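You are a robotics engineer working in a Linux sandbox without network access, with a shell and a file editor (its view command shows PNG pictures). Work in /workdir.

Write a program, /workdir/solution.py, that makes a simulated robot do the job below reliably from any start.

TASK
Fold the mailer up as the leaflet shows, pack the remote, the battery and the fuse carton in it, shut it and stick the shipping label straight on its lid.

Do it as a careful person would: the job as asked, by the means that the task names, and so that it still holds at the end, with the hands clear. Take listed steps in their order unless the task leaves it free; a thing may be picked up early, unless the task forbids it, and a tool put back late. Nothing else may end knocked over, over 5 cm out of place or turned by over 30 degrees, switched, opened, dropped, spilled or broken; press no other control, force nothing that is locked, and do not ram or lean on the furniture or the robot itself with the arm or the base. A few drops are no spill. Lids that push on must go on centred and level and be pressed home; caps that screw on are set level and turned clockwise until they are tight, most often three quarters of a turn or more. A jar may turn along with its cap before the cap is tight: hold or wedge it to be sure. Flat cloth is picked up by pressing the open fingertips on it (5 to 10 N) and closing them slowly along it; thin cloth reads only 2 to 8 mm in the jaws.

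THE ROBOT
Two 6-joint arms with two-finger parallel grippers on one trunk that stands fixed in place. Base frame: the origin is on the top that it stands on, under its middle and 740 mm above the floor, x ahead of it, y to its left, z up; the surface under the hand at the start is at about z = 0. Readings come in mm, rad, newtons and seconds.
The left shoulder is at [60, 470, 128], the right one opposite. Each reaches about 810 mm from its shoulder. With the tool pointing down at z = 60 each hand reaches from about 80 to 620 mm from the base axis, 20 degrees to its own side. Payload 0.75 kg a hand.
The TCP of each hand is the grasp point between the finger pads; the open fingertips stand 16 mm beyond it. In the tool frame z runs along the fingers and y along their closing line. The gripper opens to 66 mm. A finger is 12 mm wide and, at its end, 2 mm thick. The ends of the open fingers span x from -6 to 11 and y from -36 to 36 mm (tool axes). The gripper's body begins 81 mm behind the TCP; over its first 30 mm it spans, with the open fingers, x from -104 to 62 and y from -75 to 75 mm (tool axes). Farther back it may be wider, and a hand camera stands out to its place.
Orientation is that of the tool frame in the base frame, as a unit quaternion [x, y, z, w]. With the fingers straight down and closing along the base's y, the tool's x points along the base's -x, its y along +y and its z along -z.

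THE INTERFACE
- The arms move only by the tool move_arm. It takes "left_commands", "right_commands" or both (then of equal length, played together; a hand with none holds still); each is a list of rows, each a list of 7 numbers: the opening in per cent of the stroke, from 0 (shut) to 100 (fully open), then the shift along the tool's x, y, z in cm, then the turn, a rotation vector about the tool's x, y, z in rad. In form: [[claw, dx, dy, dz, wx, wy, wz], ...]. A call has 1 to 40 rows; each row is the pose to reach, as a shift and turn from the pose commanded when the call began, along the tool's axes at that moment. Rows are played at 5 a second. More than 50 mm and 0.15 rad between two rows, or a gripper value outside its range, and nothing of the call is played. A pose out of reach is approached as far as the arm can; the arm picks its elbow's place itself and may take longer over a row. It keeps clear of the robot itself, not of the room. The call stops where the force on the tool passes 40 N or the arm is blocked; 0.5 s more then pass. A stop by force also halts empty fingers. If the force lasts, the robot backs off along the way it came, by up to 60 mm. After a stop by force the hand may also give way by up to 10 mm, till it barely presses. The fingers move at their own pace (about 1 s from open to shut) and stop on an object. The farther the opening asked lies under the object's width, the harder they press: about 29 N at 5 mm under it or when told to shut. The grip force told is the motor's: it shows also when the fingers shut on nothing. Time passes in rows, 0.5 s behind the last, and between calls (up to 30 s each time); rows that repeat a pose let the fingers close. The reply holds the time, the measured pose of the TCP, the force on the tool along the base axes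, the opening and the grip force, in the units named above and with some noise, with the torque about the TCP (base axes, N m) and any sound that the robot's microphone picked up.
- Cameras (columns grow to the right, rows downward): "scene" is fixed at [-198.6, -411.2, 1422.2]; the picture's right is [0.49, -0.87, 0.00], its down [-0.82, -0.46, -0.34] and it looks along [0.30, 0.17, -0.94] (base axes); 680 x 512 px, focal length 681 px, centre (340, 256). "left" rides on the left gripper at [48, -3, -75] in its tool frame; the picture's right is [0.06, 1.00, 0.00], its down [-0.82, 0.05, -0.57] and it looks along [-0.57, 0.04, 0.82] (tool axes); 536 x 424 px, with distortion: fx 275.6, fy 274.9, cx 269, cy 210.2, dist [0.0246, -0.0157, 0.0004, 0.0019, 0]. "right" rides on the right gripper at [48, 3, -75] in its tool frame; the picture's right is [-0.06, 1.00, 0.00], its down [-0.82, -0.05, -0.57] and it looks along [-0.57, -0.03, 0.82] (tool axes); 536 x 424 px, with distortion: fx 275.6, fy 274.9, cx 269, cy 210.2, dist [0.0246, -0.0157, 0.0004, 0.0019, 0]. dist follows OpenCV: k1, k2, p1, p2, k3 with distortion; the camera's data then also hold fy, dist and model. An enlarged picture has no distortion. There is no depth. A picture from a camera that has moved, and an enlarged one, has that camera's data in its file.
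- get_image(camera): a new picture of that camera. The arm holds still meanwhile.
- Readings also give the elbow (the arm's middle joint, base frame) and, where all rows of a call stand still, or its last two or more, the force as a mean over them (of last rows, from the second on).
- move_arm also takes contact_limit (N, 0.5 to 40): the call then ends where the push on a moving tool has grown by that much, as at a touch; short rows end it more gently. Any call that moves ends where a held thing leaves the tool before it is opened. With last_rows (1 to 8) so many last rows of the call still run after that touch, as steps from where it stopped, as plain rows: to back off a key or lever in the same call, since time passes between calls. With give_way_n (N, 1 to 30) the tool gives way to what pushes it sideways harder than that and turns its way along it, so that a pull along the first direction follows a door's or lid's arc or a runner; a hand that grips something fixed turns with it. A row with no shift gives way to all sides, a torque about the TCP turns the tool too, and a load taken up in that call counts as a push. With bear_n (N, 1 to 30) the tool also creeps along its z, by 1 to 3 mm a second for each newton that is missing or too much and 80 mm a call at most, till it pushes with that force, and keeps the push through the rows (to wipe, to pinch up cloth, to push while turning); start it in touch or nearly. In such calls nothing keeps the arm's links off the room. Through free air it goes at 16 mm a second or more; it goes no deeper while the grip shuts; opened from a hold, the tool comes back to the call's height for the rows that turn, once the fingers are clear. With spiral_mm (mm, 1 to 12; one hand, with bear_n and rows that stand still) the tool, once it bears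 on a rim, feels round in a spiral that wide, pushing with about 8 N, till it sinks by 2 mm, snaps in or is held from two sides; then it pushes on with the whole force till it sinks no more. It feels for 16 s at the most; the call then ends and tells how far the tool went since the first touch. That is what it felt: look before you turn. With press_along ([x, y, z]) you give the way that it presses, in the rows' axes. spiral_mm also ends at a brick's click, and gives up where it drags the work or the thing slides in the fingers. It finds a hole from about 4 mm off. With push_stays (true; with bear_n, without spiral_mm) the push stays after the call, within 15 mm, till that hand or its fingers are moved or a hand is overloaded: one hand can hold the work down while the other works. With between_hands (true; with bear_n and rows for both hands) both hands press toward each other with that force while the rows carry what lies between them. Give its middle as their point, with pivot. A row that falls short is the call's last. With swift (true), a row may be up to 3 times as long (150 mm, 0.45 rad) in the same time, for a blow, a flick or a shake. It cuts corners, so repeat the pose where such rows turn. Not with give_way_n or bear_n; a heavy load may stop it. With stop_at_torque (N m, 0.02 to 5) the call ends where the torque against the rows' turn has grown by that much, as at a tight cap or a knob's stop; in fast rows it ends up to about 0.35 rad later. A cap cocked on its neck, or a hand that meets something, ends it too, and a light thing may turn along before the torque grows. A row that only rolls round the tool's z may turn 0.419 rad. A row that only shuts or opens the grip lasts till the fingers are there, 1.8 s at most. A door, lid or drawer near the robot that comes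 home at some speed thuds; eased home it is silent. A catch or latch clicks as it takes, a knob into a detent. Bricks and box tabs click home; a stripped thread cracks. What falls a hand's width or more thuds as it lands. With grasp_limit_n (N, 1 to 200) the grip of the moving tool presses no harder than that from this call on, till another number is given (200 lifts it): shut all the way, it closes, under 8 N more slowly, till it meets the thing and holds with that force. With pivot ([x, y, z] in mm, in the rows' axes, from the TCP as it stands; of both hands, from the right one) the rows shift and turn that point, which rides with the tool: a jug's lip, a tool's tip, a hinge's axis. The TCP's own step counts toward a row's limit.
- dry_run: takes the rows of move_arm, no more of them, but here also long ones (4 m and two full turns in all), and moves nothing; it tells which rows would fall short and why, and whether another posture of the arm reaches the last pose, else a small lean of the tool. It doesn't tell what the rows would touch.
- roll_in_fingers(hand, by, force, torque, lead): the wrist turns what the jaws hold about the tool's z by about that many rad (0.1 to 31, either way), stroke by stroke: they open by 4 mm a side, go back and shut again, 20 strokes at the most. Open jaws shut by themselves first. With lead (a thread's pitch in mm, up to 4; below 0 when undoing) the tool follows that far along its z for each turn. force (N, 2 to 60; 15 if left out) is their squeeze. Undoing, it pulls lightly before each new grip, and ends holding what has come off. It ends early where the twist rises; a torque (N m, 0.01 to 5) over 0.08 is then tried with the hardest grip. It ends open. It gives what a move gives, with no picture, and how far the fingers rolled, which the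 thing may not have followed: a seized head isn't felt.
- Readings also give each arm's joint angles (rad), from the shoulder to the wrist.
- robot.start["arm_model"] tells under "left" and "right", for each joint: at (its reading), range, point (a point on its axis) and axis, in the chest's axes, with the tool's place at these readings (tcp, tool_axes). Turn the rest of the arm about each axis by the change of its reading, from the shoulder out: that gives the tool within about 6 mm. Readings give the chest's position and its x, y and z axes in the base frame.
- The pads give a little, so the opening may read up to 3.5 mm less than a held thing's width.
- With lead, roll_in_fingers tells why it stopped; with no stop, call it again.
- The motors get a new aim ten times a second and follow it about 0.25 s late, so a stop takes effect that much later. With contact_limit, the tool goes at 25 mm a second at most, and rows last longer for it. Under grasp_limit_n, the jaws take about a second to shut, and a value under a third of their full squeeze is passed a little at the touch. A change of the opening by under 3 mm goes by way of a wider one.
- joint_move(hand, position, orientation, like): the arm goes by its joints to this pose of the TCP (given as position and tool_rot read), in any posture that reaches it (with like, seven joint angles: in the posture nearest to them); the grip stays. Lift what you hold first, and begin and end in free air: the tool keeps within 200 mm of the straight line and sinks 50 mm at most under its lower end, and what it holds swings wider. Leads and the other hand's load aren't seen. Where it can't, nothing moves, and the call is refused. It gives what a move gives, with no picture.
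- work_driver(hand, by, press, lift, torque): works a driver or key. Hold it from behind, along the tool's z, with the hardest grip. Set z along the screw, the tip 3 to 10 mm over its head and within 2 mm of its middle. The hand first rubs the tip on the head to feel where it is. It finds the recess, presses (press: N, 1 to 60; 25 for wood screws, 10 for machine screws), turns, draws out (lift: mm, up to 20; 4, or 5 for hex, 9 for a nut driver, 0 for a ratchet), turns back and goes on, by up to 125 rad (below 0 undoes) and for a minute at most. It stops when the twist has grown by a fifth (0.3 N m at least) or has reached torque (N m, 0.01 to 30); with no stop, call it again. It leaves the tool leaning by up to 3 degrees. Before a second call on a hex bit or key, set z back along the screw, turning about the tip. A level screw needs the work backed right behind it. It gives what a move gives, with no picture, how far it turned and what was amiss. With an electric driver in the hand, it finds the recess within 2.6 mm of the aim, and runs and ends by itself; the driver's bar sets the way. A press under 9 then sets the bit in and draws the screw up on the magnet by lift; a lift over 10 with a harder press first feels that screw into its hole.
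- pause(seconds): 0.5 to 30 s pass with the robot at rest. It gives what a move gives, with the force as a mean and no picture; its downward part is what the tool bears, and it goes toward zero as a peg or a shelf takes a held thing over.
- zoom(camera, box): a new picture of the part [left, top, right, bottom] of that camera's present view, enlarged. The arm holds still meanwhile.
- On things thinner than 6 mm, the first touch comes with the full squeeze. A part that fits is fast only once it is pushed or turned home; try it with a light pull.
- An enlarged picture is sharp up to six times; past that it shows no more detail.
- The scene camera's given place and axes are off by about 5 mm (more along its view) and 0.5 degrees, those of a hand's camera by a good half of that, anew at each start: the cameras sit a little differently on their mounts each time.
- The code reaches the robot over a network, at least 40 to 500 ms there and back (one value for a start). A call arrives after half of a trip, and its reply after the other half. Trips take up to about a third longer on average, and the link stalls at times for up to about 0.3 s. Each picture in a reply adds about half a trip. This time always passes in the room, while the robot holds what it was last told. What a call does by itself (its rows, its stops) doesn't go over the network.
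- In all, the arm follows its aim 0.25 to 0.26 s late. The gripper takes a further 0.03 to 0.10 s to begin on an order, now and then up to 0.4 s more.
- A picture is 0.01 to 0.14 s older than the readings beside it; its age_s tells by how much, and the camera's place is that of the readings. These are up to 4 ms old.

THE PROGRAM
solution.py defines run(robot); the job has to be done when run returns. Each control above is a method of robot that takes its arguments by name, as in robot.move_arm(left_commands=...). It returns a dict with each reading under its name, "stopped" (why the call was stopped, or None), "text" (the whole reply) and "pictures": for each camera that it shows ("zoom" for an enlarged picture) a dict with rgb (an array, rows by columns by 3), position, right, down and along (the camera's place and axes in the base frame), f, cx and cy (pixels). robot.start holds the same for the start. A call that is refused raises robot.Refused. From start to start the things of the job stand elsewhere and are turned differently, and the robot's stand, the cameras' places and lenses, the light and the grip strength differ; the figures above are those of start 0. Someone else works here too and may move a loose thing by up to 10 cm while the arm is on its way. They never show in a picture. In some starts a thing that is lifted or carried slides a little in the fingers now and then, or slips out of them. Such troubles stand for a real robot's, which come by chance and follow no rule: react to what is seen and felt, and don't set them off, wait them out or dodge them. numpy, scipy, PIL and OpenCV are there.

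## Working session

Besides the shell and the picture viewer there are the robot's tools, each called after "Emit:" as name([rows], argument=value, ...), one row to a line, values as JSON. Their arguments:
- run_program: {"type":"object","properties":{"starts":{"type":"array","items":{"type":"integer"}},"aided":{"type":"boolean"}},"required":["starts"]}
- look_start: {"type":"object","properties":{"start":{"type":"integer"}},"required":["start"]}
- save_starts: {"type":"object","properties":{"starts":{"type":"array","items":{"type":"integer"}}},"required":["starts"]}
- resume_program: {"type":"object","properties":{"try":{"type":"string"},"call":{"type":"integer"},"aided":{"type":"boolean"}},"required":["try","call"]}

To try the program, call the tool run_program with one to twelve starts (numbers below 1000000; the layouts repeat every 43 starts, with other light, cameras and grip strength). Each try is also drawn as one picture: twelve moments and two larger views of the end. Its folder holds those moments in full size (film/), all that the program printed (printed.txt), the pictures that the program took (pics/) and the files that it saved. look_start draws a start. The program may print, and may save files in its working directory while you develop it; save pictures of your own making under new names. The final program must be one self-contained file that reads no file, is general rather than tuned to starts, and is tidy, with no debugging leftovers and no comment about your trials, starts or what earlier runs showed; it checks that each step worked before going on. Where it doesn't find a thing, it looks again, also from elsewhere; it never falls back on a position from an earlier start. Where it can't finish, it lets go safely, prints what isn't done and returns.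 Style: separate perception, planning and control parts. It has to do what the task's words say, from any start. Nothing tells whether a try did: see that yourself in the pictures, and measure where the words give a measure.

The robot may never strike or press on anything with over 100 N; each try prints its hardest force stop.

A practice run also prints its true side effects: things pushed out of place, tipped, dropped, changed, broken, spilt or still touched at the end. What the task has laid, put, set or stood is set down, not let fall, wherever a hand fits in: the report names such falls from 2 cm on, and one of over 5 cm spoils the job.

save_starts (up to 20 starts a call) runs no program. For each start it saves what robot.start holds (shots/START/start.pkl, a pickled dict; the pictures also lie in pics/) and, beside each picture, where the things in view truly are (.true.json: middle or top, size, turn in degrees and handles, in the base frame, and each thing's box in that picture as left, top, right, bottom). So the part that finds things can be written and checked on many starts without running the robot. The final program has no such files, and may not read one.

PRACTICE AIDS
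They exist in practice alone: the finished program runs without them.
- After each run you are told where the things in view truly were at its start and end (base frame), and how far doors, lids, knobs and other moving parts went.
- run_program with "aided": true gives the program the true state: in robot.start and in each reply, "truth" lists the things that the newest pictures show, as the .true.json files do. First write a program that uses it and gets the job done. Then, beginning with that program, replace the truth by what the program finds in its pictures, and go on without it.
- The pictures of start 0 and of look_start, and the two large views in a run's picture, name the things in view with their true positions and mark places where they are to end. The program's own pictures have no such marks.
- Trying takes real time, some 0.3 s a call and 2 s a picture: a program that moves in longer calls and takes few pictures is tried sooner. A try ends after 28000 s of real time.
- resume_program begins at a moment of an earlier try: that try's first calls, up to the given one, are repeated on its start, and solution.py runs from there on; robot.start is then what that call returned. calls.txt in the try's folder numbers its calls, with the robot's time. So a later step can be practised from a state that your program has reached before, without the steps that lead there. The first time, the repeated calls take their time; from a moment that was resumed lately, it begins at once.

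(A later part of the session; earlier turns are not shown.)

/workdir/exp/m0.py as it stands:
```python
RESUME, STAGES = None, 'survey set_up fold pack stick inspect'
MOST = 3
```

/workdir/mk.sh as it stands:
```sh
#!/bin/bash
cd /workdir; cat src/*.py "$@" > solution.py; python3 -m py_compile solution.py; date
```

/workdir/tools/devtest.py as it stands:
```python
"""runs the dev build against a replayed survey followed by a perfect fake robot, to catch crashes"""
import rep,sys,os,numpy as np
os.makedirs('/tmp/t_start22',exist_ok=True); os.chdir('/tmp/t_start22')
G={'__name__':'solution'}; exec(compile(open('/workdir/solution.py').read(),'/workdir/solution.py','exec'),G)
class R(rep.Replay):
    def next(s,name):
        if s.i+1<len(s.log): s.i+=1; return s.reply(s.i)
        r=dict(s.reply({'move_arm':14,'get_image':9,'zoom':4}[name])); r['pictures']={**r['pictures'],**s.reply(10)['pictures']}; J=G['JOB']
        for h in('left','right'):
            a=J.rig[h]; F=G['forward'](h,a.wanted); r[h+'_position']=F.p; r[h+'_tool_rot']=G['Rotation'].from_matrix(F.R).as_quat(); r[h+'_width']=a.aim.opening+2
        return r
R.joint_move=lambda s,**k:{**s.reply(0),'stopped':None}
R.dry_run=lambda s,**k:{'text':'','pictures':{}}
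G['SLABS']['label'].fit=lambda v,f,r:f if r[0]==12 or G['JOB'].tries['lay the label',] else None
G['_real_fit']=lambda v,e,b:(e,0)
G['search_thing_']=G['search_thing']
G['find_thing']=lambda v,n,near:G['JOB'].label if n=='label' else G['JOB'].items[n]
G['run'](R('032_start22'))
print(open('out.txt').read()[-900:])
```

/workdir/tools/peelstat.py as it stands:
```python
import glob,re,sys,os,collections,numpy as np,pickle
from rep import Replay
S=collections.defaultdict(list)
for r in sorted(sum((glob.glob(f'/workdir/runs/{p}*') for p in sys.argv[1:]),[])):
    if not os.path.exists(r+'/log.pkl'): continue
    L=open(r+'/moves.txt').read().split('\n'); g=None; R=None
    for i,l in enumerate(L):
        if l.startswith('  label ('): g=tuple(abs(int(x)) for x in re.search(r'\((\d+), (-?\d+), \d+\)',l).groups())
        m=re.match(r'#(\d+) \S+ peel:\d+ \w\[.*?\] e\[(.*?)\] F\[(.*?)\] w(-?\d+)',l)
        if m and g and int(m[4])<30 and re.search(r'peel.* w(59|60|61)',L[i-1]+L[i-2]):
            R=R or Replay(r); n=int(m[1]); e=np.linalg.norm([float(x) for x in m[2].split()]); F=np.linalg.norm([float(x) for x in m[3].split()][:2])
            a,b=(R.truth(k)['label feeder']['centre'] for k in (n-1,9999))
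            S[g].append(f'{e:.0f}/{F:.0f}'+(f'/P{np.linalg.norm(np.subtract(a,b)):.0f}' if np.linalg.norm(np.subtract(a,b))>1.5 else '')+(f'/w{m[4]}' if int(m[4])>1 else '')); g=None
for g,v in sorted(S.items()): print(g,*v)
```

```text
truly, at the start (base frame, mm): mailer middle [392.0, 59.0, 2.0], turned 98.0 degrees; remote middle [113.0, 279.0, 8.0], turned 117.0 degrees; mailer inside top [388.0, 58.0, 3.0], turned 98.0 degrees; battery middle [229.0, 303.0, 8.0], turned 84.0 degrees; fuse carton middle [230.0, 546.0, 8.0], turned 87.0 degrees; leaflet middle [539.0, -398.0, 133.0], turned -75.0 degrees; mailer right inner wall middle [362.0, 268.0, 2.0], turned to 0.0 degrees (shut 90.0, open 0.0); mailer right wall top middle [367.0, 230.0, 2.0], turned to 0.0 degrees (shut 90.0, open 0.0); mailer left inner wall middle [422.0, -150.0, 2.0], turned to 0.0 degrees (shut 90.0, open 0.0); label feeder middle [165.0, -216.0, 38.0], turned -78.0 degrees; mailer right outer wall middle [373.0, 191.0, 2.0], turned to -0.0 degrees (shut 90.0, open 0.0); mailer right back ear middle [282.0, 166.0, 2.0], turned to 0.0 degrees (shut 90.0, open 0.0); mailer right front ear middle [467.0, 192.0, 2.0], turned to -0.0 degrees (shut 90.0, open 0.0); mailer left wall top middle [416.0, -112.0, 2.0], turned to 0.0 degrees (shut 90.0, open 0.0); mailer right lid wing middle [190.0, 144.0, 2.0], turned to 0.0 degrees (shut 90.0, open 0.0); mailer left outer wall middle [411.0, -74.0, 2.0], turned to -0.0 degrees (shut 90.0, open 0.0)
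truly, at the end (base frame, mm): mailer middle [283.0, 70.0, 2.0], turned -84.0 degrees; remote middle [113.0, 279.0, 8.0], turned 117.0 degrees; mailer inside top [287.0, 70.0, 3.0], turned -84.0 degrees; battery middle [249.0, 425.0, 8.0], turned 84.0 degrees; fuse carton middle [230.0, 546.0, 8.0], turned 87.0 degrees; shipping label middle [283.0, 57.0, 159.0], turned -14.0 degrees; mailer front wall middle [189.0, 60.0, 2.0], turned to 0.0 degrees (shut 90.0, open 0.0); mailer back wall middle [377.0, 79.0, 2.0], turned to -0.0 degrees (shut 90.0, open 0.0); mailer right outer wall middle [297.0, -64.0, 2.0], turned to -0.0 degrees (shut 90.0, open 0.0); mailer right front ear middle [203.0, -61.0, 2.0], turned to 0.0 degrees (shut 90.0, open 0.0); mailer right back ear middle [388.0, -41.0, 2.0], turned to 0.1 degrees (shut 90.0, open 0.0); mailer right wall top middle [301.0, -102.0, 2.0], turned to 0.1 degrees (shut 90.0, open 0.0); mailer left outer wall middle [269.0, 203.0, 2.0], turned to 0.0 degrees (shut 90.0, open 0.0); mailer left front ear middle [178.0, 181.0, 2.0], turned to -0.0 degrees (shut 90.0, open 0.0); mailer left back ear middle [363.0, 200.0, 2.0], turned to 0.0 degrees (shut 90.0, open 0.0); mailer left inner wall middle [261.0, 280.0, 2.0], turned to 0.0 degrees (shut 90.0, open 0.0)
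truly, parts that move: mailer right inner wall turns from 90 (shut) to 0 (open) degrees: 0 at the start, 0 to 0 on the way, 0 at the end; mailer right wall top turns from 90 (shut) to 0 (open) degrees: 0 at the start, 0 to 0.1 on the way, 0.1 at the end; mailer left inner wall turns from 90 (shut) to 0 (open) degrees: 0 at the start, 0 to 0 on the way, 0 at the end; mailer right outer wall turns from 90 (shut) to 0 (open) degrees: -0 at the start, -0 to -0 on the way, -0 at the end; mailer right back ear turns from 90 (shut) to 0 (open) degrees: 0 at the start, 0 to 0.1 on the way, 0.1 at the end; mailer right front ear turns from 90 (shut) to 0 (open) degrees: -0 at the start, -0 to -0 on the way, 0 at the end; mailer left wall top turns from 90 (shut) to 0 (open) degrees: 0 at the start, 0 to 0 on the way, 0 at the end; mailer right lid wing turns from 90 (shut) to 0 (open) degrees: 0 at the start, 0 to 0 on the way, 0 at the end
Stopped: test over. Not done: sticking the label on, pressing the label down, checking the parcel.

start 327: the program ran to its end; ended at 322 s after 141 calls; force stops 0; side effects: return label is still touched; picture: runs/054_start327/film.png
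truly, at the start (base frame, mm): mailer middle [433.0, -3.0, 2.0], turned 31.0 degrees; remote middle [131.0, 338.0, 8.0], turned -74.0 degrees; mailer inside top [431.0, 1.0, 3.0], turned 31.0 degrees; battery middle [94.0, 125.0, 8.0], turned -141.0 degrees; fuse carton middle [251.0, 371.0, 8.0], turned 65.0 degrees; shipping label middle [120.0, -314.0, 75.0], turned -67.0 degrees; mailer left back ear middle [281.0, 15.0, 2.0], turned to 0.0 degrees (shut 90.0, open 0.0); mailer left outer wall middle [317.0, -71.0, 2.0], turned to -0.0 degrees (shut 90.0, open 0.0); mailer left wall top middle [284.0, -91.0, 2.0], turned to 0.0 degrees (shut 90.0, open 0.0); mailer left inner wall middle [251.0, -110.0, 2.0], turned to 0.0 degrees (shut 90.0, open 0.0); mailer left lid wing middle [239.0, 101.0, 2.0], turned to 0.0 degrees (shut 90.0, open 0.0); mailer back wall middle [384.0, 79.0, 2.0], turned to -0.0 degrees (shut 90.0, open 0.0); mailer left front ear middle [376.0, -145.0, 2.0], turned to -0.0 degrees (shut 90.0, open 0.0); mailer lid middle [337.0, 158.0, 2.0], turned to -0.0 degrees (shut 90.0, open 0.0); mailer front wall middle [481.0, -84.0, 2.0], turned to 0.0 degrees (shut 90.0, open 0.0); mailer tuck flap middle [292.0, 235.0, 2.0], turned to -0.0 degrees (shut 90.0, open 0.0)
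truly, at the end (base frame, mm): mailer middle [305.0, 14.0, 2.0], turned -90.0 degrees; remote middle [0.0, 278.0, 8.0], turned -18.0 degrees; mailer inside top [309.0, 14.0, 3.0], turned -90.0 degrees; battery middle [35.0, 125.0, 8.0], turned -141.0 degrees; fuse carton middle [251.0, 433.0, 8.0], turned 96.0 degrees; shipping label middle [304.0, 4.0, 151.0], turned -7.0 degrees; mailer back wall middle [400.0, 14.0, 2.0], turned to 0.0 degrees (shut 90.0, open 0.0); mailer front wall middle [211.0, 14.0, 2.0], turned to 0.0 degrees (shut 90.0, open 0.0); mailer right outer wall middle [305.0, -120.0, 2.0], turned to -0.0 degrees (shut 90.0, open 0.0); mailer right back ear middle [398.0, -107.0, 2.0], turned to 0.4 degrees (shut 90.0, open 0.0); mailer right front ear middle [212.0, -107.0, 2.0], turned to 1.2 degrees (shut 90.0, open 0.0); mailer right wall top middle [305.0, -159.0, 2.0], turned to 0.1 degrees (shut 90.0, open 0.0); mailer left outer wall middle [305.0, 148.0, 2.0], turned to 0.0 degrees (shut 90.0, open 0.0); mailer left back ear middle [399.0, 135.0, 2.0], turned to 0.4 degrees (shut 90.0, open 0.0); mailer left front ear middle [212.0, 136.0, 2.0], turned to 0.0 degrees (shut 90.0, open 0.0); mailer lid middle [493.0, 14.0, 2.0], turned to -0.0 degrees (shut 90.0, open 0.0)
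truly, parts that move: mailer left back ear turns from 90 (shut) to 0 (open) degrees: 0 at the start, 0 to 0.4 on the way, 0.4 at the end; mailer left outer wall turns from 90 (shut) to 0 (open) degrees: -0 at the start, -0 to 0.1 on the way, 0 at the end; mailer left wall top turns from 90 (shut) to 0 (open) degrees: 0 at the start, 0 to 0.2 on the way, 0.2 at the end; mailer left inner wall turns from 90 (shut) to 0 (open) degrees: 0 at the start, 0 to 0.1 on the way, 0.1 at the end; mailer left lid wing turns from 90 (shut) to 0 (open) degrees: 0 at the start, 0 to 0.6 on the way, 0.6 at the end; mailer back wall turns from 90 (shut) to 0 (open) degrees: -0 at the start, -0 to 0.3 on the way, 0 at the end; mailer left front ear turns from 90 (shut) to 0 (open) degrees: -0 at the start, -0 to -0 on the way, 0 at the end; mailer lid turns from 90 (shut) to 0 (open) degrees: -0 at the start, -0 to 0.1 on the way, -0 at the end
Stopped: test over. Not done: sticking the label on, pressing the label down, checking the parcel.

start 301: the program ran to its end; ended at 205 s after 95 calls; force stops 0; side effects: return label is still touched; picture: runs/054_start301/film.png
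truly, at the start (base frame, mm): mailer middle [290.0, -92.0, 2.0], turned 45.0 degrees; remote middle [264.0, 201.0, 8.0], turned -106.0 degrees; mailer inside top [287.0, -89.0, 3.0], turned 45.0 degrees; battery middle [27.0, 209.0, 8.0], turned 26.0 degrees; fuse carton middle [316.0, 294.0, 8.0], turned 125.0 degrees; shipping label middle [232.0, -466.0, 75.0], turned -107.0 degrees; mailer right back ear middle [309.0, 60.0, 2.0], turned to 0.0 degrees (shut 90.0, open 0.0); mailer right lid wing middle [236.0, 121.0, 2.0], turned to 0.0 degrees (shut 90.0, open 0.0); mailer front wall middle [357.0, -158.0, 2.0], turned to 0.0 degrees (shut 90.0, open 0.0); mailer right inner wall middle [438.0, 59.0, 2.0], turned to 0.0 degrees (shut 90.0, open 0.0); mailer right wall top middle [411.0, 32.0, 2.0], turned to 0.0 degrees (shut 90.0, open 0.0); mailer left front ear middle [271.0, -243.0, 2.0], turned to -0.0 degrees (shut 90.0, open 0.0); mailer right outer wall middle [384.0, 4.0, 2.0], turned to -0.0 degrees (shut 90.0, open 0.0); mailer left outer wall middle [196.0, -187.0, 2.0], turned to -0.0 degrees (shut 90.0, open 0.0); mailer left wall top middle [169.0, -215.0, 2.0], turned to 0.0 degrees (shut 90.0, open 0.0); mailer back wall middle [223.0, -25.0, 2.0], turned to -0.0 degrees (shut 90.0, open 0.0)
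truly, at the end (base frame, mm): mailer middle [308.0, 60.0, 2.0], turned -84.0 degrees; remote middle [304.0, 420.0, 8.0], turned -46.0 degrees; mailer inside top [312.0, 60.0, 3.0], turned -84.0 degrees; battery middle [27.0, 209.0, 8.0], turned 26.0 degrees; fuse carton middle [415.0, 375.0, 8.0], turned 65.0 degrees; shipping label middle [302.0, 35.0, 147.0], turned 50.0 degrees; mailer back wall middle [402.0, 70.0, 2.0], turned to 0.0 degrees (shut 90.0, open 0.0); mailer right outer wall middle [322.0, -73.0, 2.0], turned to -0.0 degrees (shut 90.0, open 0.0); mailer front wall middle [214.0, 50.0, 2.0], turned to 0.1 degrees (shut 90.0, open 0.0); mailer right back ear middle [414.0, -51.0, 2.0], turned to 1.4 degrees (shut 90.0, open 0.0); mailer right front ear middle [228.0, -71.0, 2.0], turned to 0.0 degrees (shut 90.0, open 0.0); mailer right wall top middle [326.0, -112.0, 2.0], turned to 0.3 degrees (shut 90.0, open 0.0); mailer left outer wall middle [294.0, 193.0, 2.0], turned to 0.0 degrees (shut 90.0, open 0.0); mailer left back ear middle [388.0, 190.0, 2.0], turned to 0.0 degrees (shut 90.0, open 0.0); mailer lid middle [495.0, 80.0, 2.0], turned to -0.0 degrees (shut 90.0, open 0.0); mailer left front ear middle [203.0, 171.0, 2.0], turned to 0.0 degrees (shut 90.0, open 0.0)
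truly, parts that move: mailer right back ear turns from 90 (shut) to 0 (open) degrees: 0 at the start, 0 to 1.6 on the way, 1.4 at the end; mailer right lid wing turns from 90 (shut) to 0 (open) degrees: 0 at the start, 0 to 0 on the way, 0 at the end; mailer front wall turns from 90 (shut) to 0 (open) degrees: 0 at the start, 0 to 0.1 on the way, 0.1 at the end; mailer right inner wall turns from 90 (shut) to 0 (open) degrees: 0 at the start, 0 to 0 on the way, 0 at the end; mailer right wall top turns from 90 (shut) to 0 (open) degrees: 0 at the start, 0 to 0.3 on the way, 0.3 at the end; mailer left front ear turns from 90 (shut) to 0 (open) degrees: -0 at the start, -0 to -0 on the way, 0 at the end; mailer right outer wall turns from 90 (shut) to 0 (open) degrees: -0 at the start, -0 to -0 on the way, -0 at the end; mailer left outer wall turns from 90 (shut) to 0 (open) degrees: -0 at the start, -0 to -0 on the way, 0 at the end
Stopped: test over. Not done: sticking the label on, pressing the label down, checking the parcel.

start 306: the program ran to its end; ended at 185 s after 94 calls; force stops 0; side effects: return label is still touched; picture: runs/054_start306/film.png
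truly, at the start (base frame, mm): mailer middle [178.0, -126.0, 2.0], turned 152.0 degrees; remote middle [367.0, -450.0, 8.0], turned 20.0 degrees; mailer inside top [176.0, -130.0, 3.0], turned 152.0 degrees; battery middle [233.0, -427.0, 8.0], turned -34.0 degrees; fuse carton middle [634.0, -272.0, 8.0], turned 61.0 degrees; shipping label middle [38.0, 272.0, 75.0], turned 166.0 degrees; mailer left lid wing middle [189.0, -345.0, 2.0], turned to 0.0 degrees (shut 90.0, open 0.0); mailer left back ear middle [241.0, -266.0, 2.0], turned to 0.0 degrees (shut 90.0, open 0.0); mailer left inner wall middle [364.0, -226.0, 2.0], turned to 0.0 degrees (shut 90.0, open 0.0); mailer left wall top middle [330.0, -208.0, 2.0], turned to 0.0 degrees (shut 90.0, open 0.0); mailer left outer wall middle [296.0, -190.0, 2.0], turned to -0.0 degrees (shut 90.0, open 0.0); mailer lid middle [89.0, -291.0, 2.0], turned to -0.0 degrees (shut 90.0, open 0.0); mailer tuck flap middle [47.0, -370.0, 2.0], turned to -0.0 degrees (shut 90.0, open 0.0); mailer back wall middle [133.0, -210.0, 2.0], turned to -0.0 degrees (shut 90.0, open 0.0)
truly, at the end (base frame, mm): mailer middle [300.0, -72.0, 2.0], turned -99.0 degrees; remote middle [387.0, -510.0, 8.0], turned 80.0 degrees; mailer inside top [304.0, -72.0, 3.0], turned -99.0 degrees; battery middle [254.0, -509.0, 8.0], turned -93.0 degrees; fuse carton middle [657.0, -371.0, 8.0], turned 61.0 degrees; shipping label middle [322.0, -71.0, 158.0], turned -168.0 degrees; mailer back wall middle [394.0, -87.0, 2.0], turned to 0.0 degrees (shut 90.0, open 0.0); mailer front wall middle [207.0, -57.0, 2.0], turned to -0.1 degrees (shut 90.0, open 0.0); mailer left outer wall middle [322.0, 60.0, 2.0], turned to 0.0 degrees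 (shut 90.0, open 0.0); mailer left back ear middle [412.0, 33.0, 2.0], turned to 0.0 degrees (shut 90.0, open 0.0); mailer left front ear middle [228.0, 63.0, 2.0], turned to 0.1 degrees (shut 90.0, open 0.0); mailer left wall top middle [328.0, 99.0, 2.0], turned to 0.0 degrees (shut 90.0, open 0.0); mailer right outer wall middle [279.0, -204.0, 2.0], turned to -0.0 degrees (shut 90.0, open 0.0); mailer right back ear middle [373.0, -207.0, 2.0], turned to 0.0 degrees (shut 90.0, open 0.0); mailer right front ear middle [189.0, -177.0, 2.0], turned to 0.1 degrees (shut 90.0, open 0.0); mailer right inner wall middle [267.0, -280.0, 2.0], turned to 0.0 degrees (shut 90.0, open 0.0)
truly, parts that move: mailer left lid wing turns from 90 (shut) to 0 (open) degrees: 0 at the start, 0 to 0 on the way, 0 at the end; mailer left back ear turns from 90 (shut) to 0 (open) degrees: 0 at the start, 0 to 0 on the way, 0 at the end; mailer left inner wall turns from 90 (shut) to 0 (open) degrees: 0 at the start, 0 to 0 on the way, 0 at the end; mailer left wall top turns from 90 (shut) to 0 (open) degrees: 0 at the start, 0 to 0 on the way, 0 at the end; mailer left outer wall turns from 90 (shut) to 0 (open) degrees: -0 at the start, -0 to -0 on the way, 0 at the end; mailer lid turns from 90 (shut) to 0 (open) degrees: -0 at the start, -0 to -0 on the way, -0 at the end; mailer tuck flap turns from 90 (shut) to 0 (open) degrees: -0 at the start, -0 to -0 on the way, -0 at the end; mailer back wall turns from 90 (shut) to 0 (open) degrees: -0 at the start, -0 to -0 on the way, 0 at the end
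Stopped: test over. Not done: sticking the label on, pressing the label down, checking the parcel.

start 317: the program ran to its end; ended at 97 s after 51 calls; force stops 0; side effects: return label is still touched; picture: runs/054_start317/film.png
truly, at the start (base frame, mm): mailer middle [242.0, 31.0, 2.0], turned -77.0 degrees; remote middle [405.0, 337.0, 8.0], turned -149.0 degrees; battery middle [31.0, 232.0, 8.0], turned 157.0 degrees; fuse carton middle [196.0, 431.0, 8.0], turned -135.0 degrees; shipping label middle [162.0, -340.0, 75.0], turned -78.0 degrees; leaflet middle [555.0, -330.0, 133.0], turned -78.0 degrees; label feeder middle [204.0, -331.0, 38.0], turned -78.0 degrees; mailer left lid wing middle [398.0, 186.0, 2.0], turned to 0.0 degrees (shut 90.0, open 0.0); mailer left inner wall middle [193.0, 237.0, 2.0], turned to 0.0 degrees (shut 90.0, open 0.0); mailer left back ear middle [305.0, 171.0, 2.0], turned to 0.0 degrees (shut 90.0, open 0.0); mailer left wall top middle [202.0, 200.0, 2.0], turned to 0.0 degrees (shut 90.0, open 0.0); mailer right inner wall middle [292.0, -174.0, 2.0], turned to 0.0 degrees (shut 90.0, open 0.0); mailer left outer wall middle [211.0, 162.0, 2.0], turned to -0.0 degrees (shut 90.0, open 0.0); mailer lid middle [425.0, 75.0, 2.0], turned to -0.0 degrees (shut 90.0, open 0.0)
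truly, at the end (base frame, mm): mailer middle [286.0, 75.0, 2.0], turned -84.0 degrees; remote middle [405.0, 337.0, 8.0], turned -149.0 degrees; mailer inside top [290.0, 75.0, 3.0], turned -84.0 degrees; battery middle [31.0, 232.0, 8.0], turned 157.0 degrees; fuse carton middle [196.0, 431.0, 8.0], turned -135.0 degrees; shipping label middle [277.0, 59.0, 154.0], turned 6.0 degrees; mailer back wall middle [380.0, 85.0, 2.0], turned to -0.0 degrees (shut 90.0, open 0.0); mailer front wall middle [192.0, 65.0, 2.0], turned to 0.0 degrees (shut 90.0, open 0.0); mailer right outer wall middle [300.0, -58.0, 2.0], turned to -0.0 degrees (shut 90.0, open 0.0); mailer right back ear middle [392.0, -36.0, 2.0], turned to 0.0 degrees (shut 90.0, open 0.0); mailer right front ear middle [206.0, -56.0, 2.0], turned to 0.0 degrees (shut 90.0, open 0.0); mailer right wall top middle [305.0, -97.0, 2.0], turned to 0.1 degrees (shut 90.0, open 0.0); mailer left outer wall middle [271.0, 208.0, 2.0], turned to 0.0 degrees (shut 90.0, open 0.0); mailer left back ear middle [365.0, 206.0, 2.0], turned to 0.0 degrees (shut 90.0, open 0.0); mailer left front ear middle [180.0, 185.0, 2.0], turned to 0.0 degrees (shut 90.0, open 0.0); mailer right inner wall middle [309.0, -135.0, 2.0], turned to -0.0 degrees (shut 90.0, open 0.0)
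truly, parts that move: mailer left lid wing turns from 90 (shut) to 0 (open) degrees: 0 at the start, 0 to 0 on the way, 0 at the end; mailer left inner wall turns from 90 (shut) to 0 (open) degrees: 0 at the start, 0 to 0 on the way, 0 at the end; mailer left back ear turns from 90 (shut) to 0 (open) degrees: 0 at the start, 0 to 0 on the way, 0 at the end; mailer left wall top turns from 90 (shut) to 0 (open) degrees: 0 at the start, 0 to 0 on the way, 0 at the end; mailer right inner wall turns from 90 (shut) to 0 (open) degrees: 0 at the start, 0 to 0 on the way, -0 at the end; mailer left outer wall turns from 90 (shut) to 0 (open) degrees: -0 at the start, -0 to -0 on the way, 0 at the end; mailer lid turns from 90 (shut) to 0 (open) degrees: -0 at the start, -0 to -0 on the way, -0 at the end; mailer left front ear turns from 90 (shut) to 0 (open) degrees: -0 at the start, -0 to -0 on the way, 0 at the end
Stopped: test over. Not done: sticking the label on, pressing the label down, checking the parcel.

start 333: the program ran to its end; ended at 136 s after 68 calls; force stops 0; side effects: return label is still touched; picture: runs/054_start333/film.png
truly, at the start (base frame, mm): mailer middle [183.0, 72.0, 2.0], turned -109.0 degrees; remote middle [336.0, 239.0, 8.0], turned 174.0 degrees; mailer inside top [187.0, 71.0, 3.0], turned -109.0 degrees; battery middle [86.0, 290.0, 8.0], turned 116.0 degrees; fuse carton middle [252.0, 375.0, 8.0], turned 51.0 degrees; shipping label middle [280.0, -390.0, 75.0], turned -99.0 degrees; label feeder middle [323.0, -397.0, 38.0], turned -99.0 degrees; leaflet middle [573.0, -397.0, 133.0], turned -91.0 degrees; mailer left inner wall middle [254.0, 271.0, 2.0], turned to 0.0 degrees (shut 90.0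, open 0.0); mailer left wall top middle [241.0, 235.0, 2.0], turned to 0.0 degrees (shut 90.0, open 0.0); mailer left outer wall middle [228.0, 199.0, 2.0], turned to -0.0 degrees (shut 90.0, open 0.0); mailer left back ear middle [312.0, 156.0, 2.0], turned to 0.0 degrees (shut 90.0, open 0.0); mailer left front ear middle [136.0, 218.0, 2.0], turned to -0.0 degrees (shut 90.0, open 0.0); mailer left lid wing middle [398.0, 117.0, 2.0], turned to 0.0 degrees (shut 90.0, open 0.0); mailer back wall middle [273.0, 41.0, 2.0], turned to -0.0 degrees (shut 90.0, open 0.0); mailer front wall middle [94.0, 104.0, 2.0], turned to 0.0 degrees (shut 90.0, open 0.0)
truly, at the end (base frame, mm): mailer middle [300.0, 62.0, 2.0], turned -85.0 degrees; remote middle [396.0, 379.0, 8.0], turned -126.0 degrees; mailer inside top [304.0, 62.0, 3.0], turned -85.0 degrees; battery middle [86.0, 290.0, 8.0], turned 116.0 degrees; fuse carton middle [252.0, 375.0, 8.0], turned 51.0 degrees; shipping label middle [300.0, 47.0, 164.0], turned -5.0 degrees; mailer back wall middle [395.0, 70.0, 2.0], turned to 0.0 degrees (shut 90.0, open 0.0); mailer front wall middle [206.0, 54.0, 2.0], turned to -0.0 degrees (shut 90.0, open 0.0); mailer right outer wall middle [311.0, -72.0, 2.0], turned to -0.0 degrees (shut 90.0, open 0.0); mailer right back ear middle [403.0, -51.0, 2.0], turned to 0.2 degrees (shut 90.0, open 0.0); mailer right front ear middle [217.0, -67.0, 2.0], turned to 0.1 degrees (shut 90.0, open 0.0); mailer right wall top middle [315.0, -110.0, 2.0], turned to 0.1 degrees (shut 90.0, open 0.0); mailer left outer wall middle [289.0, 195.0, 2.0], turned to 0.0 degrees (shut 90.0, open 0.0); mailer left back ear middle [383.0, 191.0, 2.0], turned to 0.0 degrees (shut 90.0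, open 0.0); mailer left front ear middle [198.0, 175.0, 2.0], turned to 0.0 degrees (shut 90.0, open 0.0); mailer left inner wall middle [283.0, 272.0, 2.0], turned to 0.0 degrees (shut 90.0, open 0.0)
truly, parts that move: mailer left inner wall turns from 90 (shut) to 0 (open) degrees: 0 at the start, 0 to 0 on the way, 0 at the end; mailer left wall top turns from 90 (shut) to 0 (open) degrees: 0 at the start, 0 to 0 on the way, 0 at the end; mailer left outer wall turns from 90 (shut) to 0 (open) degrees: -0 at the start, -0 to -0 on the way, 0 at the end; mailer left back ear turns from 90 (shut) to 0 (open) degrees: 0 at the start, 0 to 0 on the way, 0 at the end; mailer left front ear turns from 90 (shut) to 0 (open) degrees: -0 at the start, -0 to -0 on the way, 0 at the end; mailer left lid wing turns from 90 (shut) to 0 (open) degrees: 0 at the start, 0 to 0 on the way, 0 at the end; mailer back wall turns from 90 (shut) to 0 (open) degrees: -0 at the start, -0 to -0 on the way, 0 at the end; mailer front wall turns from 90 (shut) to 0 (open) degrees: 0 at the start, 0 to 0 on the way, -0 at the end
Stopped: test over. Not done: sticking the label on, pressing the label down, checking the parcel.

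start 362: the program ran to its end; ended at 260 s after 118 calls; force stops 0; side effects: return label is still touched; picture: runs/054_start362/film.png
truly, at the start (base frame, mm): mailer middle [396.0, 79.0, 2.0], turned 62.0 degrees; remote middle [336.0, 508.0, 8.0], turned -92.0 degrees; mailer inside top [393.0, 81.0, 3.0], turned 62.0 degrees; battery middle [323.0, 333.0, 8.0], turned 101.0 degrees; fuse carton middle [380.0, 409.0, 8.0], turned 5.0 degrees; shipping label middle [335.0, -268.0, 75.0], turned -97.0 degrees; mailer left back ear middle [257.0, 16.0, 2.0], turned to 0.0 degrees (shut 90.0, open 0.0); mailer left outer wall middle [333.0, -39.0, 2.0], turned to -0.0 degrees (shut 90.0, open 0.0); mailer left wall top middle [314.0, -74.0, 2.0], turned to 0.0 degrees (shut 90.0, open 0.0); mailer left inner wall middle [296.0, -107.0, 2.0], turned to 0.0 degrees (shut 90.0, open 0.0); mailer back wall middle [313.0, 124.0, 2.0], turned to -0.0 degrees (shut 90.0, open 0.0); mailer left lid wing middle [177.0, 67.0, 2.0], turned to 0.0 degrees (shut 90.0, open 0.0); mailer left front ear middle [421.0, -72.0, 2.0], turned to -0.0 degrees (shut 90.0, open 0.0); mailer lid middle [231.0, 167.0, 2.0], turned to -0.0 degrees (shut 90.0, open 0.0); mailer front wall middle [479.0, 34.0, 2.0], turned to 0.0 degrees (shut 90.0, open 0.0); mailer right back ear middle [371.0, 230.0, 2.0], turned to 0.0 degrees (shut 90.0, open 0.0)
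truly, at the end (base frame, mm): mailer middle [300.0, 68.0, 2.0], turned -72.0 degrees; remote middle [336.0, 508.0, 8.0], turned -92.0 degrees; mailer inside top [304.0, 69.0, 3.0], turned -72.0 degrees; battery middle [484.0, 453.0, 8.0], turned 132.0 degrees; fuse carton middle [248.0, 593.0, 8.0], turned 5.0 degrees; shipping label middle [309.0, 56.0, 149.0], turned -2.0 degrees; mailer back wall middle [390.0, 97.0, 2.0], turned to 0.0 degrees (shut 90.0, open 0.0); mailer front wall middle [210.0, 39.0, 2.0], turned to -0.0 degrees (shut 90.0, open 0.0); mailer right outer wall middle [341.0, -60.0, 2.0], turned to -0.0 degrees (shut 90.0, open 0.0); mailer right back ear middle [426.0, -19.0, 2.0], turned to 0.0 degrees (shut 90.0, open 0.0); mailer right front ear middle [248.0, -76.0, 2.0], turned to 0.0 degrees (shut 90.0, open 0.0); mailer right wall top middle [353.0, -97.0, 2.0], turned to 0.0 degrees (shut 90.0, open 0.0); mailer left outer wall middle [259.0, 195.0, 2.0], turned to -0.0 degrees (shut 90.0, open 0.0); mailer left back ear middle [352.0, 212.0, 2.0], turned to -0.0 degrees (shut 90.0, open 0.0); mailer left front ear middle [174.0, 155.0, 2.0], turned to 0.3 degrees (shut 90.0, open 0.0); mailer right inner wall middle [364.0, -133.0, 2.0], turned to 0.0 degrees (shut 90.0, open 0.0)
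truly, parts that move: mailer left back ear turns from 90 (shut) to 0 (open) degrees: 0 at the start, 0 to 0 on the way, -0 at the end; mailer left outer wall turns from 90 (shut) to 0 (open) degrees: -0 at the start, -0 to -0 on the way, -0 at the end; mailer left wall top turns from 90 (shut) to 0 (open) degrees: 0 at the start, 0 to 0.1 on the way, 0.1 at the end; mailer left inner wall turns from 90 (shut) to 0 (open) degrees: 0 at the start, 0 to 0 on the way, 0 at the end; mailer back wall turns from 90 (shut) to 0 (open) degrees: -0 at the start, -0 to -0 on the way, 0 at the end; mailer left lid wing turns from 90 (shut) to 0 (open) degrees: 0 at the start, 0 to 0 on the way, 0 at the end; mailer left front ear turns from 90 (shut) to 0 (open) degrees: -0 at the start, -0 to 0.3 on the way, 0.3 at the end; mailer lid turns from 90 (shut) to 0 (open) degrees: -0 at the start, -0 to -0 on the way, 0 at the end
Stopped: test over. Not done: sticking the label on, pressing the label down, checking the parcel.

start 373: the program ran to its end; ended at 164 s after 96 calls; force stops 0; side effects: return label is still touched; picture: runs/054_start373/film.png
truly, at the start (base frame, mm): mailer middle [385.0, -25.0, 2.0], turned -38.0 degrees; remote middle [535.0, 380.0, 8.0], turned -118.0 degrees; mailer inside top [387.0, -21.0, 3.0], turned -38.0 degrees; battery middle [222.0, 250.0, 8.0], turned -170.0 degrees; fuse carton middle [307.0, 482.0, 8.0], turned 164.0 degrees; shipping label middle [270.0, -294.0, 75.0], turned -116.0 degrees; mailer left front ear middle [232.0, -23.0, 2.0], turned to -0.0 degrees (shut 90.0, open 0.0); mailer front wall middle [326.0, -99.0, 2.0], turned to 0.0 degrees (shut 90.0, open 0.0); mailer left outer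 wall middle [279.0, 58.0, 2.0], turned to -0.0 degrees (shut 90.0, open 0.0); mailer left wall top middle [249.0, 82.0, 2.0], turned to 0.0 degrees (shut 90.0, open 0.0); mailer left inner wall middle [219.0, 106.0, 2.0], turned to 0.0 degrees (shut 90.0, open 0.0); mailer left back ear middle [347.0, 124.0, 2.0], turned to 0.0 degrees (shut 90.0, open 0.0); mailer back wall middle [443.0, 50.0, 2.0], turned to -0.0 degrees (shut 90.0, open 0.0); mailer right front ear middle [422.0, -173.0, 2.0], turned to -0.0 degrees (shut 90.0, open 0.0); mailer left lid wing middle [411.0, 193.0, 2.0], turned to 0.0 degrees (shut 90.0, open 0.0); mailer right outer wall middle [490.0, -108.0, 2.0], turned to -0.0 degrees (shut 90.0, open 0.0)
truly, at the end (base frame, mm): mailer middle [307.0, 59.0, 2.0], turned -77.0 degrees; remote middle [535.0, 380.0, 8.0], turned -118.0 degrees; mailer inside top [311.0, 60.0, 3.0], turned -77.0 degrees; battery middle [408.0, 336.0, 8.0], turned -167.0 degrees; fuse carton middle [307.0, 482.0, 8.0], turned 164.0 degrees; shipping label middle [312.0, 42.0, 160.0], turned -7.0 degrees; mailer front wall middle [215.0, 39.0, 2.0], turned to 0.0 degrees (shut 90.0, open 0.0); mailer back wall middle [400.0, 80.0, 2.0], turned to -0.0 degrees (shut 90.0, open 0.0); mailer right outer wall middle [337.0, -71.0, 2.0], turned to -0.0 degrees (shut 90.0, open 0.0); mailer right front ear middle [243.0, -80.0, 2.0], turned to 0.1 degrees (shut 90.0, open 0.0); mailer right back ear middle [425.0, -38.0, 2.0], turned to 0.4 degrees (shut 90.0, open 0.0); mailer right wall top middle [346.0, -109.0, 2.0], turned to 0.1 degrees (shut 90.0, open 0.0); mailer left outer wall middle [278.0, 190.0, 2.0], turned to 0.0 degrees (shut 90.0, open 0.0); mailer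 left front ear middle [190.0, 157.0, 2.0], turned to 0.0 degrees (shut 90.0, open 0.0); mailer left back ear middle [371.0, 198.0, 2.0], turned to 0.0 degrees (shut 90.0, open 0.0); mailer right inner wall middle [354.0, -146.0, 2.0], turned to 0.1 degrees (shut 90.0, open 0.0)
truly, parts that move: mailer left front ear turns from 90 (shut) to 0 (open) degrees: -0 at the start, -0 to -0 on the way, 0 at the end; mailer front wall turns from 90 (shut) to 0 (open) degrees: 0 at the start, 0 to 0 on the way, 0 at the end; mailer left outer wall turns from 90 (shut) to 0 (open) degrees: -0 at the start, -0 to -0 on the way, 0 at the end; mailer left wall top turns from 90 (shut) to 0 (open) degrees: 0 at the start, 0 to 0 on the way, 0 at the end; mailer left inner wall turns from 90 (shut) to 0 (open) degrees: 0 at the start, 0 to 0 on the way, 0 at the end; mailer left back ear turns from 90 (shut) to 0 (open) degrees: 0 at the start, 0 to 0 on the way, 0 at the end; mailer back wall turns from 90 (shut) to 0 (open) degrees: -0 at the start, -0 to -0 on the way, -0 at the end; mailer right front ear turns from 90 (shut) to 0 (open) degrees: -0 at the start, -0 to 0.1 on the way, 0.1 at the end
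Stopped: test over. Not done: sticking the label on, pressing the label down, checking the parcel.

start 381: the program ran to its end; ended at 307 s after 167 calls; force stops 0; side effects: return label is still touched; picture: runs/054_start381/film.png
truly, at the start (base frame, mm): mailer middle [179.0, -173.0, 2.0], turned 144.0 degrees; remote middle [497.0, -215.0, 8.0], turned 28.0 degrees; mailer inside top [176.0, -177.0, 3.0], turned 144.0 degrees; battery middle [500.0, -485.0, 8.0], turned -133.0 degrees; fuse carton middle [302.0, -454.0, 8.0], turned 156.0 degrees; shipping label middle [39.0, 200.0, 75.0], turned 140.0 degrees; mailer front wall middle [234.0, -97.0, 2.0], turned to 0.0 degrees (shut 90.0, open 0.0); mailer right front ear middle [136.0, -27.0, 2.0], turned to -0.0 degrees (shut 90.0, open 0.0); mailer left front ear middle [332.0, -170.0, 2.0], turned to -0.0 degrees (shut 90.0, open 0.0); mailer left inner wall middle [349.0, -298.0, 2.0], turned to 0.0 degrees (shut 90.0, open 0.0); mailer left wall top middle [318.0, -275.0, 2.0], turned to 0.0 degrees (shut 90.0, open 0.0); mailer right outer wall middle [71.0, -94.0, 2.0], turned to -0.0 degrees (shut 90.0, open 0.0); mailer left outer wall middle [287.0, -252.0, 2.0], turned to -0.0 degrees (shut 90.0, open 0.0); mailer left back ear middle [222.0, -320.0, 2.0], turned to 0.0 degrees (shut 90.0, open 0.0); mailer right wall top middle [39.0, -71.0, 2.0], turned to 0.0 degrees (shut 90.0, open 0.0); mailer left lid wing middle [160.0, -392.0, 2.0], turned to 0.0 degrees (shut 90.0, open 0.0)
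truly, at the end (base frame, mm): mailer middle [287.0, -119.0, 2.0], turned -89.0 degrees; remote middle [640.0, -496.0, 8.0], turned -66.0 degrees; mailer inside top [291.0, -118.0, 3.0], turned -89.0 degrees; battery middle [501.0, -546.0, 8.0], turned -133.0 degrees; fuse carton middle [390.0, -515.0, 8.0], turned 96.0 degrees; shipping label middle [282.0, -99.0, 147.0], turned 162.0 degrees; mailer front wall middle [193.0, -121.0, 2.0], turned to 0.1 degrees (shut 90.0, open 0.0); mailer back wall middle [381.0, -116.0, 2.0], turned to -0.4 degrees (shut 90.0, open 0.0); mailer left outer wall middle [283.0, 15.0, 2.0], turned to -0.0 degrees (shut 90.0, open 0.0); mailer left front ear middle [190.0, 0.0, 2.0], turned to 0.3 degrees (shut 90.0, open 0.0); mailer left back ear middle [377.0, 5.0, 2.0], turned to -0.0 degrees (shut 90.0, open 0.0); mailer left wall top middle [282.0, 54.0, 2.0], turned to 0.1 degrees (shut 90.0, open 0.0); mailer right outer wall middle [290.0, -253.0, 2.0], turned to -0.1 degrees (shut 90.0, open 0.0); mailer right front ear middle [197.0, -242.0, 2.0], turned to 0.2 degrees (shut 90.0, open 0.0); mailer right back ear middle [383.0, -237.0, 2.0], turned to 1.0 degrees (shut 90.0, open 0.0); mailer left inner wall middle [281.0, 92.0, 2.0], turned to 0.2 degrees (shut 90.0, open 0.0)
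truly, parts that move: mailer front wall turns from 90 (shut) to 0 (open) degrees: 0 at the start, 0 to 0.2 on the way, 0.1 at the end; mailer right front ear turns from 90 (shut) to 0 (open) degrees: -0 at the start, -0 to 0.5 on the way, 0.2 at the end; mailer left front ear turns from 90 (shut) to 0 (open) degrees: -0 at the start, -0 to 0.3 on the way, 0.3 at the end; mailer left inner wall turns from 90 (shut) to 0 (open) degrees: 0 at the start, 0 to 0.2 on the way, 0.2 at the end; mailer left wall top turns from 90 (shut) to 0 (open) degrees: 0 at the start, 0 to 0.1 on the way, 0.1 at the end; mailer right outer wall turns from 90 (shut) to 0 (open) degrees: -0 at the start, -0.1 to -0 on the way, -0.1 at the end; mailer left outer wall turns from 90 (shut) to 0 (open) degrees: -0 at the start, -0 to 0.1 on the way, -0 at the end; mailer left back ear turns from 90 (shut) to 0 (open) degrees: 0 at the start, 0 to 0 on the way, -0 at the end
Stopped: test over. Not done: sticking the label on, pressing the label down, checking the parcel.
```

```bash
cd /workdir; (cd tools; python3 peelstat.py 054); for r in runs/054*; do echo "== ${r##*start} $(sed -n '/@.* stick/,$p' $r/out.txt | grep -v "fit None\|^@\|END\|CLEAR" | cut -c1-70 | tr -s ' \n' ' ')"; grep -E " peel:.* w[0-9] " $r/moves.txt | grep -o "LAB[^|]*" | sed -n '1~3p' | tr '\n' ' '; grep -h ">>" $r/out.txt | cut -c1-120;  done; grep label_left runs/054_start362/moves.txt | cut -c1-150; grep -B1 -A1 ">>" runs/054_start354/moves.txt runs/054_start348/moves.txt runs/054_start358/moves.txt -h | cut -c1-170
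```

```text
== 301  label fit (1,1,-2.3) #79 saw label err(-2,-3,-0.3) label (4, ('right', (50, -65, 0), 0)) dry 80 row 14, 17, 18, 19, 20, 21 (row 14: the arm would meet the dry 81 row 14, 17, 18, 19, 20, 21 (row 14: the arm would meet the dry 82 row 14, 15, 16, 17, 18, 19, 20, 21 (row 14: the arm would m dry 83 row 14, 15, 16, 17, 18, 19, 20, 21 (row 14: the arm would m dry 84 row 7, 8, 9, 10, 11, 12, 13, 14, 15, 16, 17 (row 7: the arm dry 85 row 14, 15, 16, 17, 18, 19, 20, 23, 24, 25, 26, 27, 28, 29, label fit (2,-4,0.3) 
LAB[517 -128 85] y-24 t0 [75, 96]  == 306  label fit (-0,-1,1.3) #83 saw label err(-1,-3,0.3) label (6, ('left', (50, -65, 0), 0)) label fit (-1,1,0.1) 
LAB[-293 -315 85] y-95 t0 [75, 96]  == 317  label fit (2,2,-2.5) #40 saw label err(-0,-0,0.3) label (8, ('right', (52, -45, 0), 0)) label fit (-5,-0,0.7) 
LAB[399 -174 96] y6 t53 [75, 118]  == 327  label fit (-0,1,2.8) #130 saw label err(-1,0,-0.2) label (10, ('right', (54, -35, 0), 0)) label fit (-0,0,0.3) 
LAB[326 -178 86] y22 t0 [75, 97]  == 333  label fit (1,-1,-4.7) #57 saw label err(-0,-1,-0.3) label (11, ('right', (55, -25, 0), 0)) label fit (-2,-3,0.4) 
LAB[450 -51 87] y-13 t0 [75, 98]  == 348  label fit (-1,0,2.9) #110 saw label err(1,1,0.1) label (12, ('right', (60, 0, 180), 0)) label fit (4,0,-0.2) 
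LAB[396 -48 87] y1 t0 [75, 99]     >> 76 ['stopped in row 10 (left hand): the force on the tool passed its limit at 40 N (the readings are from after th
== 354  label fit (2,0,0.8) #87 saw label err(-1,-1,0.5) label (12, ('right', (60, 0, 180), 0)) label fit (-2,-1,-1.1) 
LAB[466 15 88] y14 t2 [76, 100]     >> 53 ['stopped in row 9 (right hand): the force on the tool passed its limit at 40 N (the readings are from after th
== 358  label fit (1,0,0.9) #113 saw label err(-2,-2,0.2) label (14, ('right', (52, 0, 180), 0)) label fit (-3,1,-1.2) 
LAB[444 16 86] y-5 t0 [75, 96]     >> 70 ['stopped in row 3 (right hand): the force on the tool passed its limit at 40 N (the readings are from after th
== 362  label fit (-1,1,-1.6) #90 saw label err(-0,-1,-0.1) label (14, ('right', (52, 0, 0), 0)) label fit (-0,0,0.1) label fit (-1,1,-1.6) #107 saw label err(0,-1,-0.1) label (14, ('right', (52, 0, 0), 0)) label fit (-1,1,0.1) 
LAB[330 -70 75] y-25 t0 [74, 76]  LAB[332 -64 86] y-25 t0 [75, 96]  == 373  label fit (-2,-1,-1.1) #68 saw label err(0,-0,-0.2) label (14, ('right', (52, 0, 0), 0)) label fit (0,0,0.2) label fit (1,1,3.9) #85 saw label err(-0,-0,-0.1) label (14, ('right', (52, 0, 0), 0)) label fit (-2,-1,-0.9) 
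LAB[336 -115 75] y-39 t0 [74, 76]  LAB[334 -118 96] y-40 t51 [75, 117]  == 381  label fit (1,-1,0.2) #138 saw label err(-0,-1,0.4) label (14, ('left', (52, 0, 0), 0)) label fit (0,-0,-0.0) label fit (1,-1,0.2) #156 saw label err(-0,-1,0.4) label (14, ('left', (52, 0, 0), 0)) label fit (-1,-1,0.3) 
LAB[-325 -239 75] y-131 t0 [74, 76]  LAB[-321 -242 86] y-131 t1 [75, 96]  == 383  label fit (-1,0,-3.0) #66 saw label err(-1,0,-0.4) label (14, ('right', (52, 0, 0), 0)) label fit (-3,1,-0.1) 
LAB[276 -185 86] y5 t1 [75, 96]  #104 229s label_left_behind:2443 r[358 -78 221] e[1.7 1.3 1. ] F[-2 6 2] w0 LAB[330 -70 75] y-25 t0 [74, 76] | [300, 68, 2] -72 t0 
#52 102s slide l[-164 74 15] e[-0.2 -0.7 -0.8] F[1 2 2] w0 r[165 -76 16] e[1.3 -1.5 -0.2] F[0 0 3] w0 | [189, -12, 2] -105 t0 
   >> 53 ['stopped in row 9 (right hand): the force on the tool passed its limit at 40 N (the readings are from after the stop); the commanded pose is now the me']
#53 104s slide l[-160 70 0] e[0. 0. 0.] F[-2 -3 2] w0 r[159 -73 2] e[0. 0. 0.] F[-3 -1 0] w0 | [189, -12, 2] -105 t0 
--
#75 166s slide l[-162 -75 15] e[2.1 0. -0.6] F[0 1 4] w0 r[163 75 18] e[-0.8 0.3 2.1] F[-1 1 2] w0 | [320, 195, 2] -116 t0 
   >> 76 ['stopped in row 10 (left hand): the force on the tool passed its limit at 40 N (the readings are from after the stop); the commanded pose is now the me']
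#76 169s slide l[-160 -71 0] e[0. 0. 0.] F[0 2 -1] w0 r[155 60 -1] e[0. 0. 0.] F[-9 -3 5] w0 | [318, 199, 2] -117 t0 
--
#69 126s slide l[-156 62 -1] e[-2. -2.4 -0.9] F[-4 1 -1] w0 r[1 -123 0] e[0.9 -0.1 0.1] F[-1 0 1] w0 | [165, -135, 2] -68 t0 
   >> 70 ['stopped in row 3 (right hand): the force on the tool passed its limit at 40 N (the readings are from after the stop); the commanded pose is now the me']
#70 128s slide l[-158 74 1] e[0. 0. 0.] F[-6 1 0] w0 r[-7 -109 0] e[0. 0. 0.] F[-5 4 0] w0 | [177, -125, 2] -67 t0 
```

```bash
cd /workdir; ./mk.sh exp/dev2.py exp/m0.py; (cd tools; timeout 500 python3 devtest.py 2>&1 | tail -3)
```

```text
@424 inspect
END 14s real 37s  | rem[-221  251    8] 164 t0 bat[-345   31    8] -37 t0 fus[-231 -124    8] 40 t0 shi[410 -20  75] 18 t0

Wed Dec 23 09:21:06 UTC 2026
```

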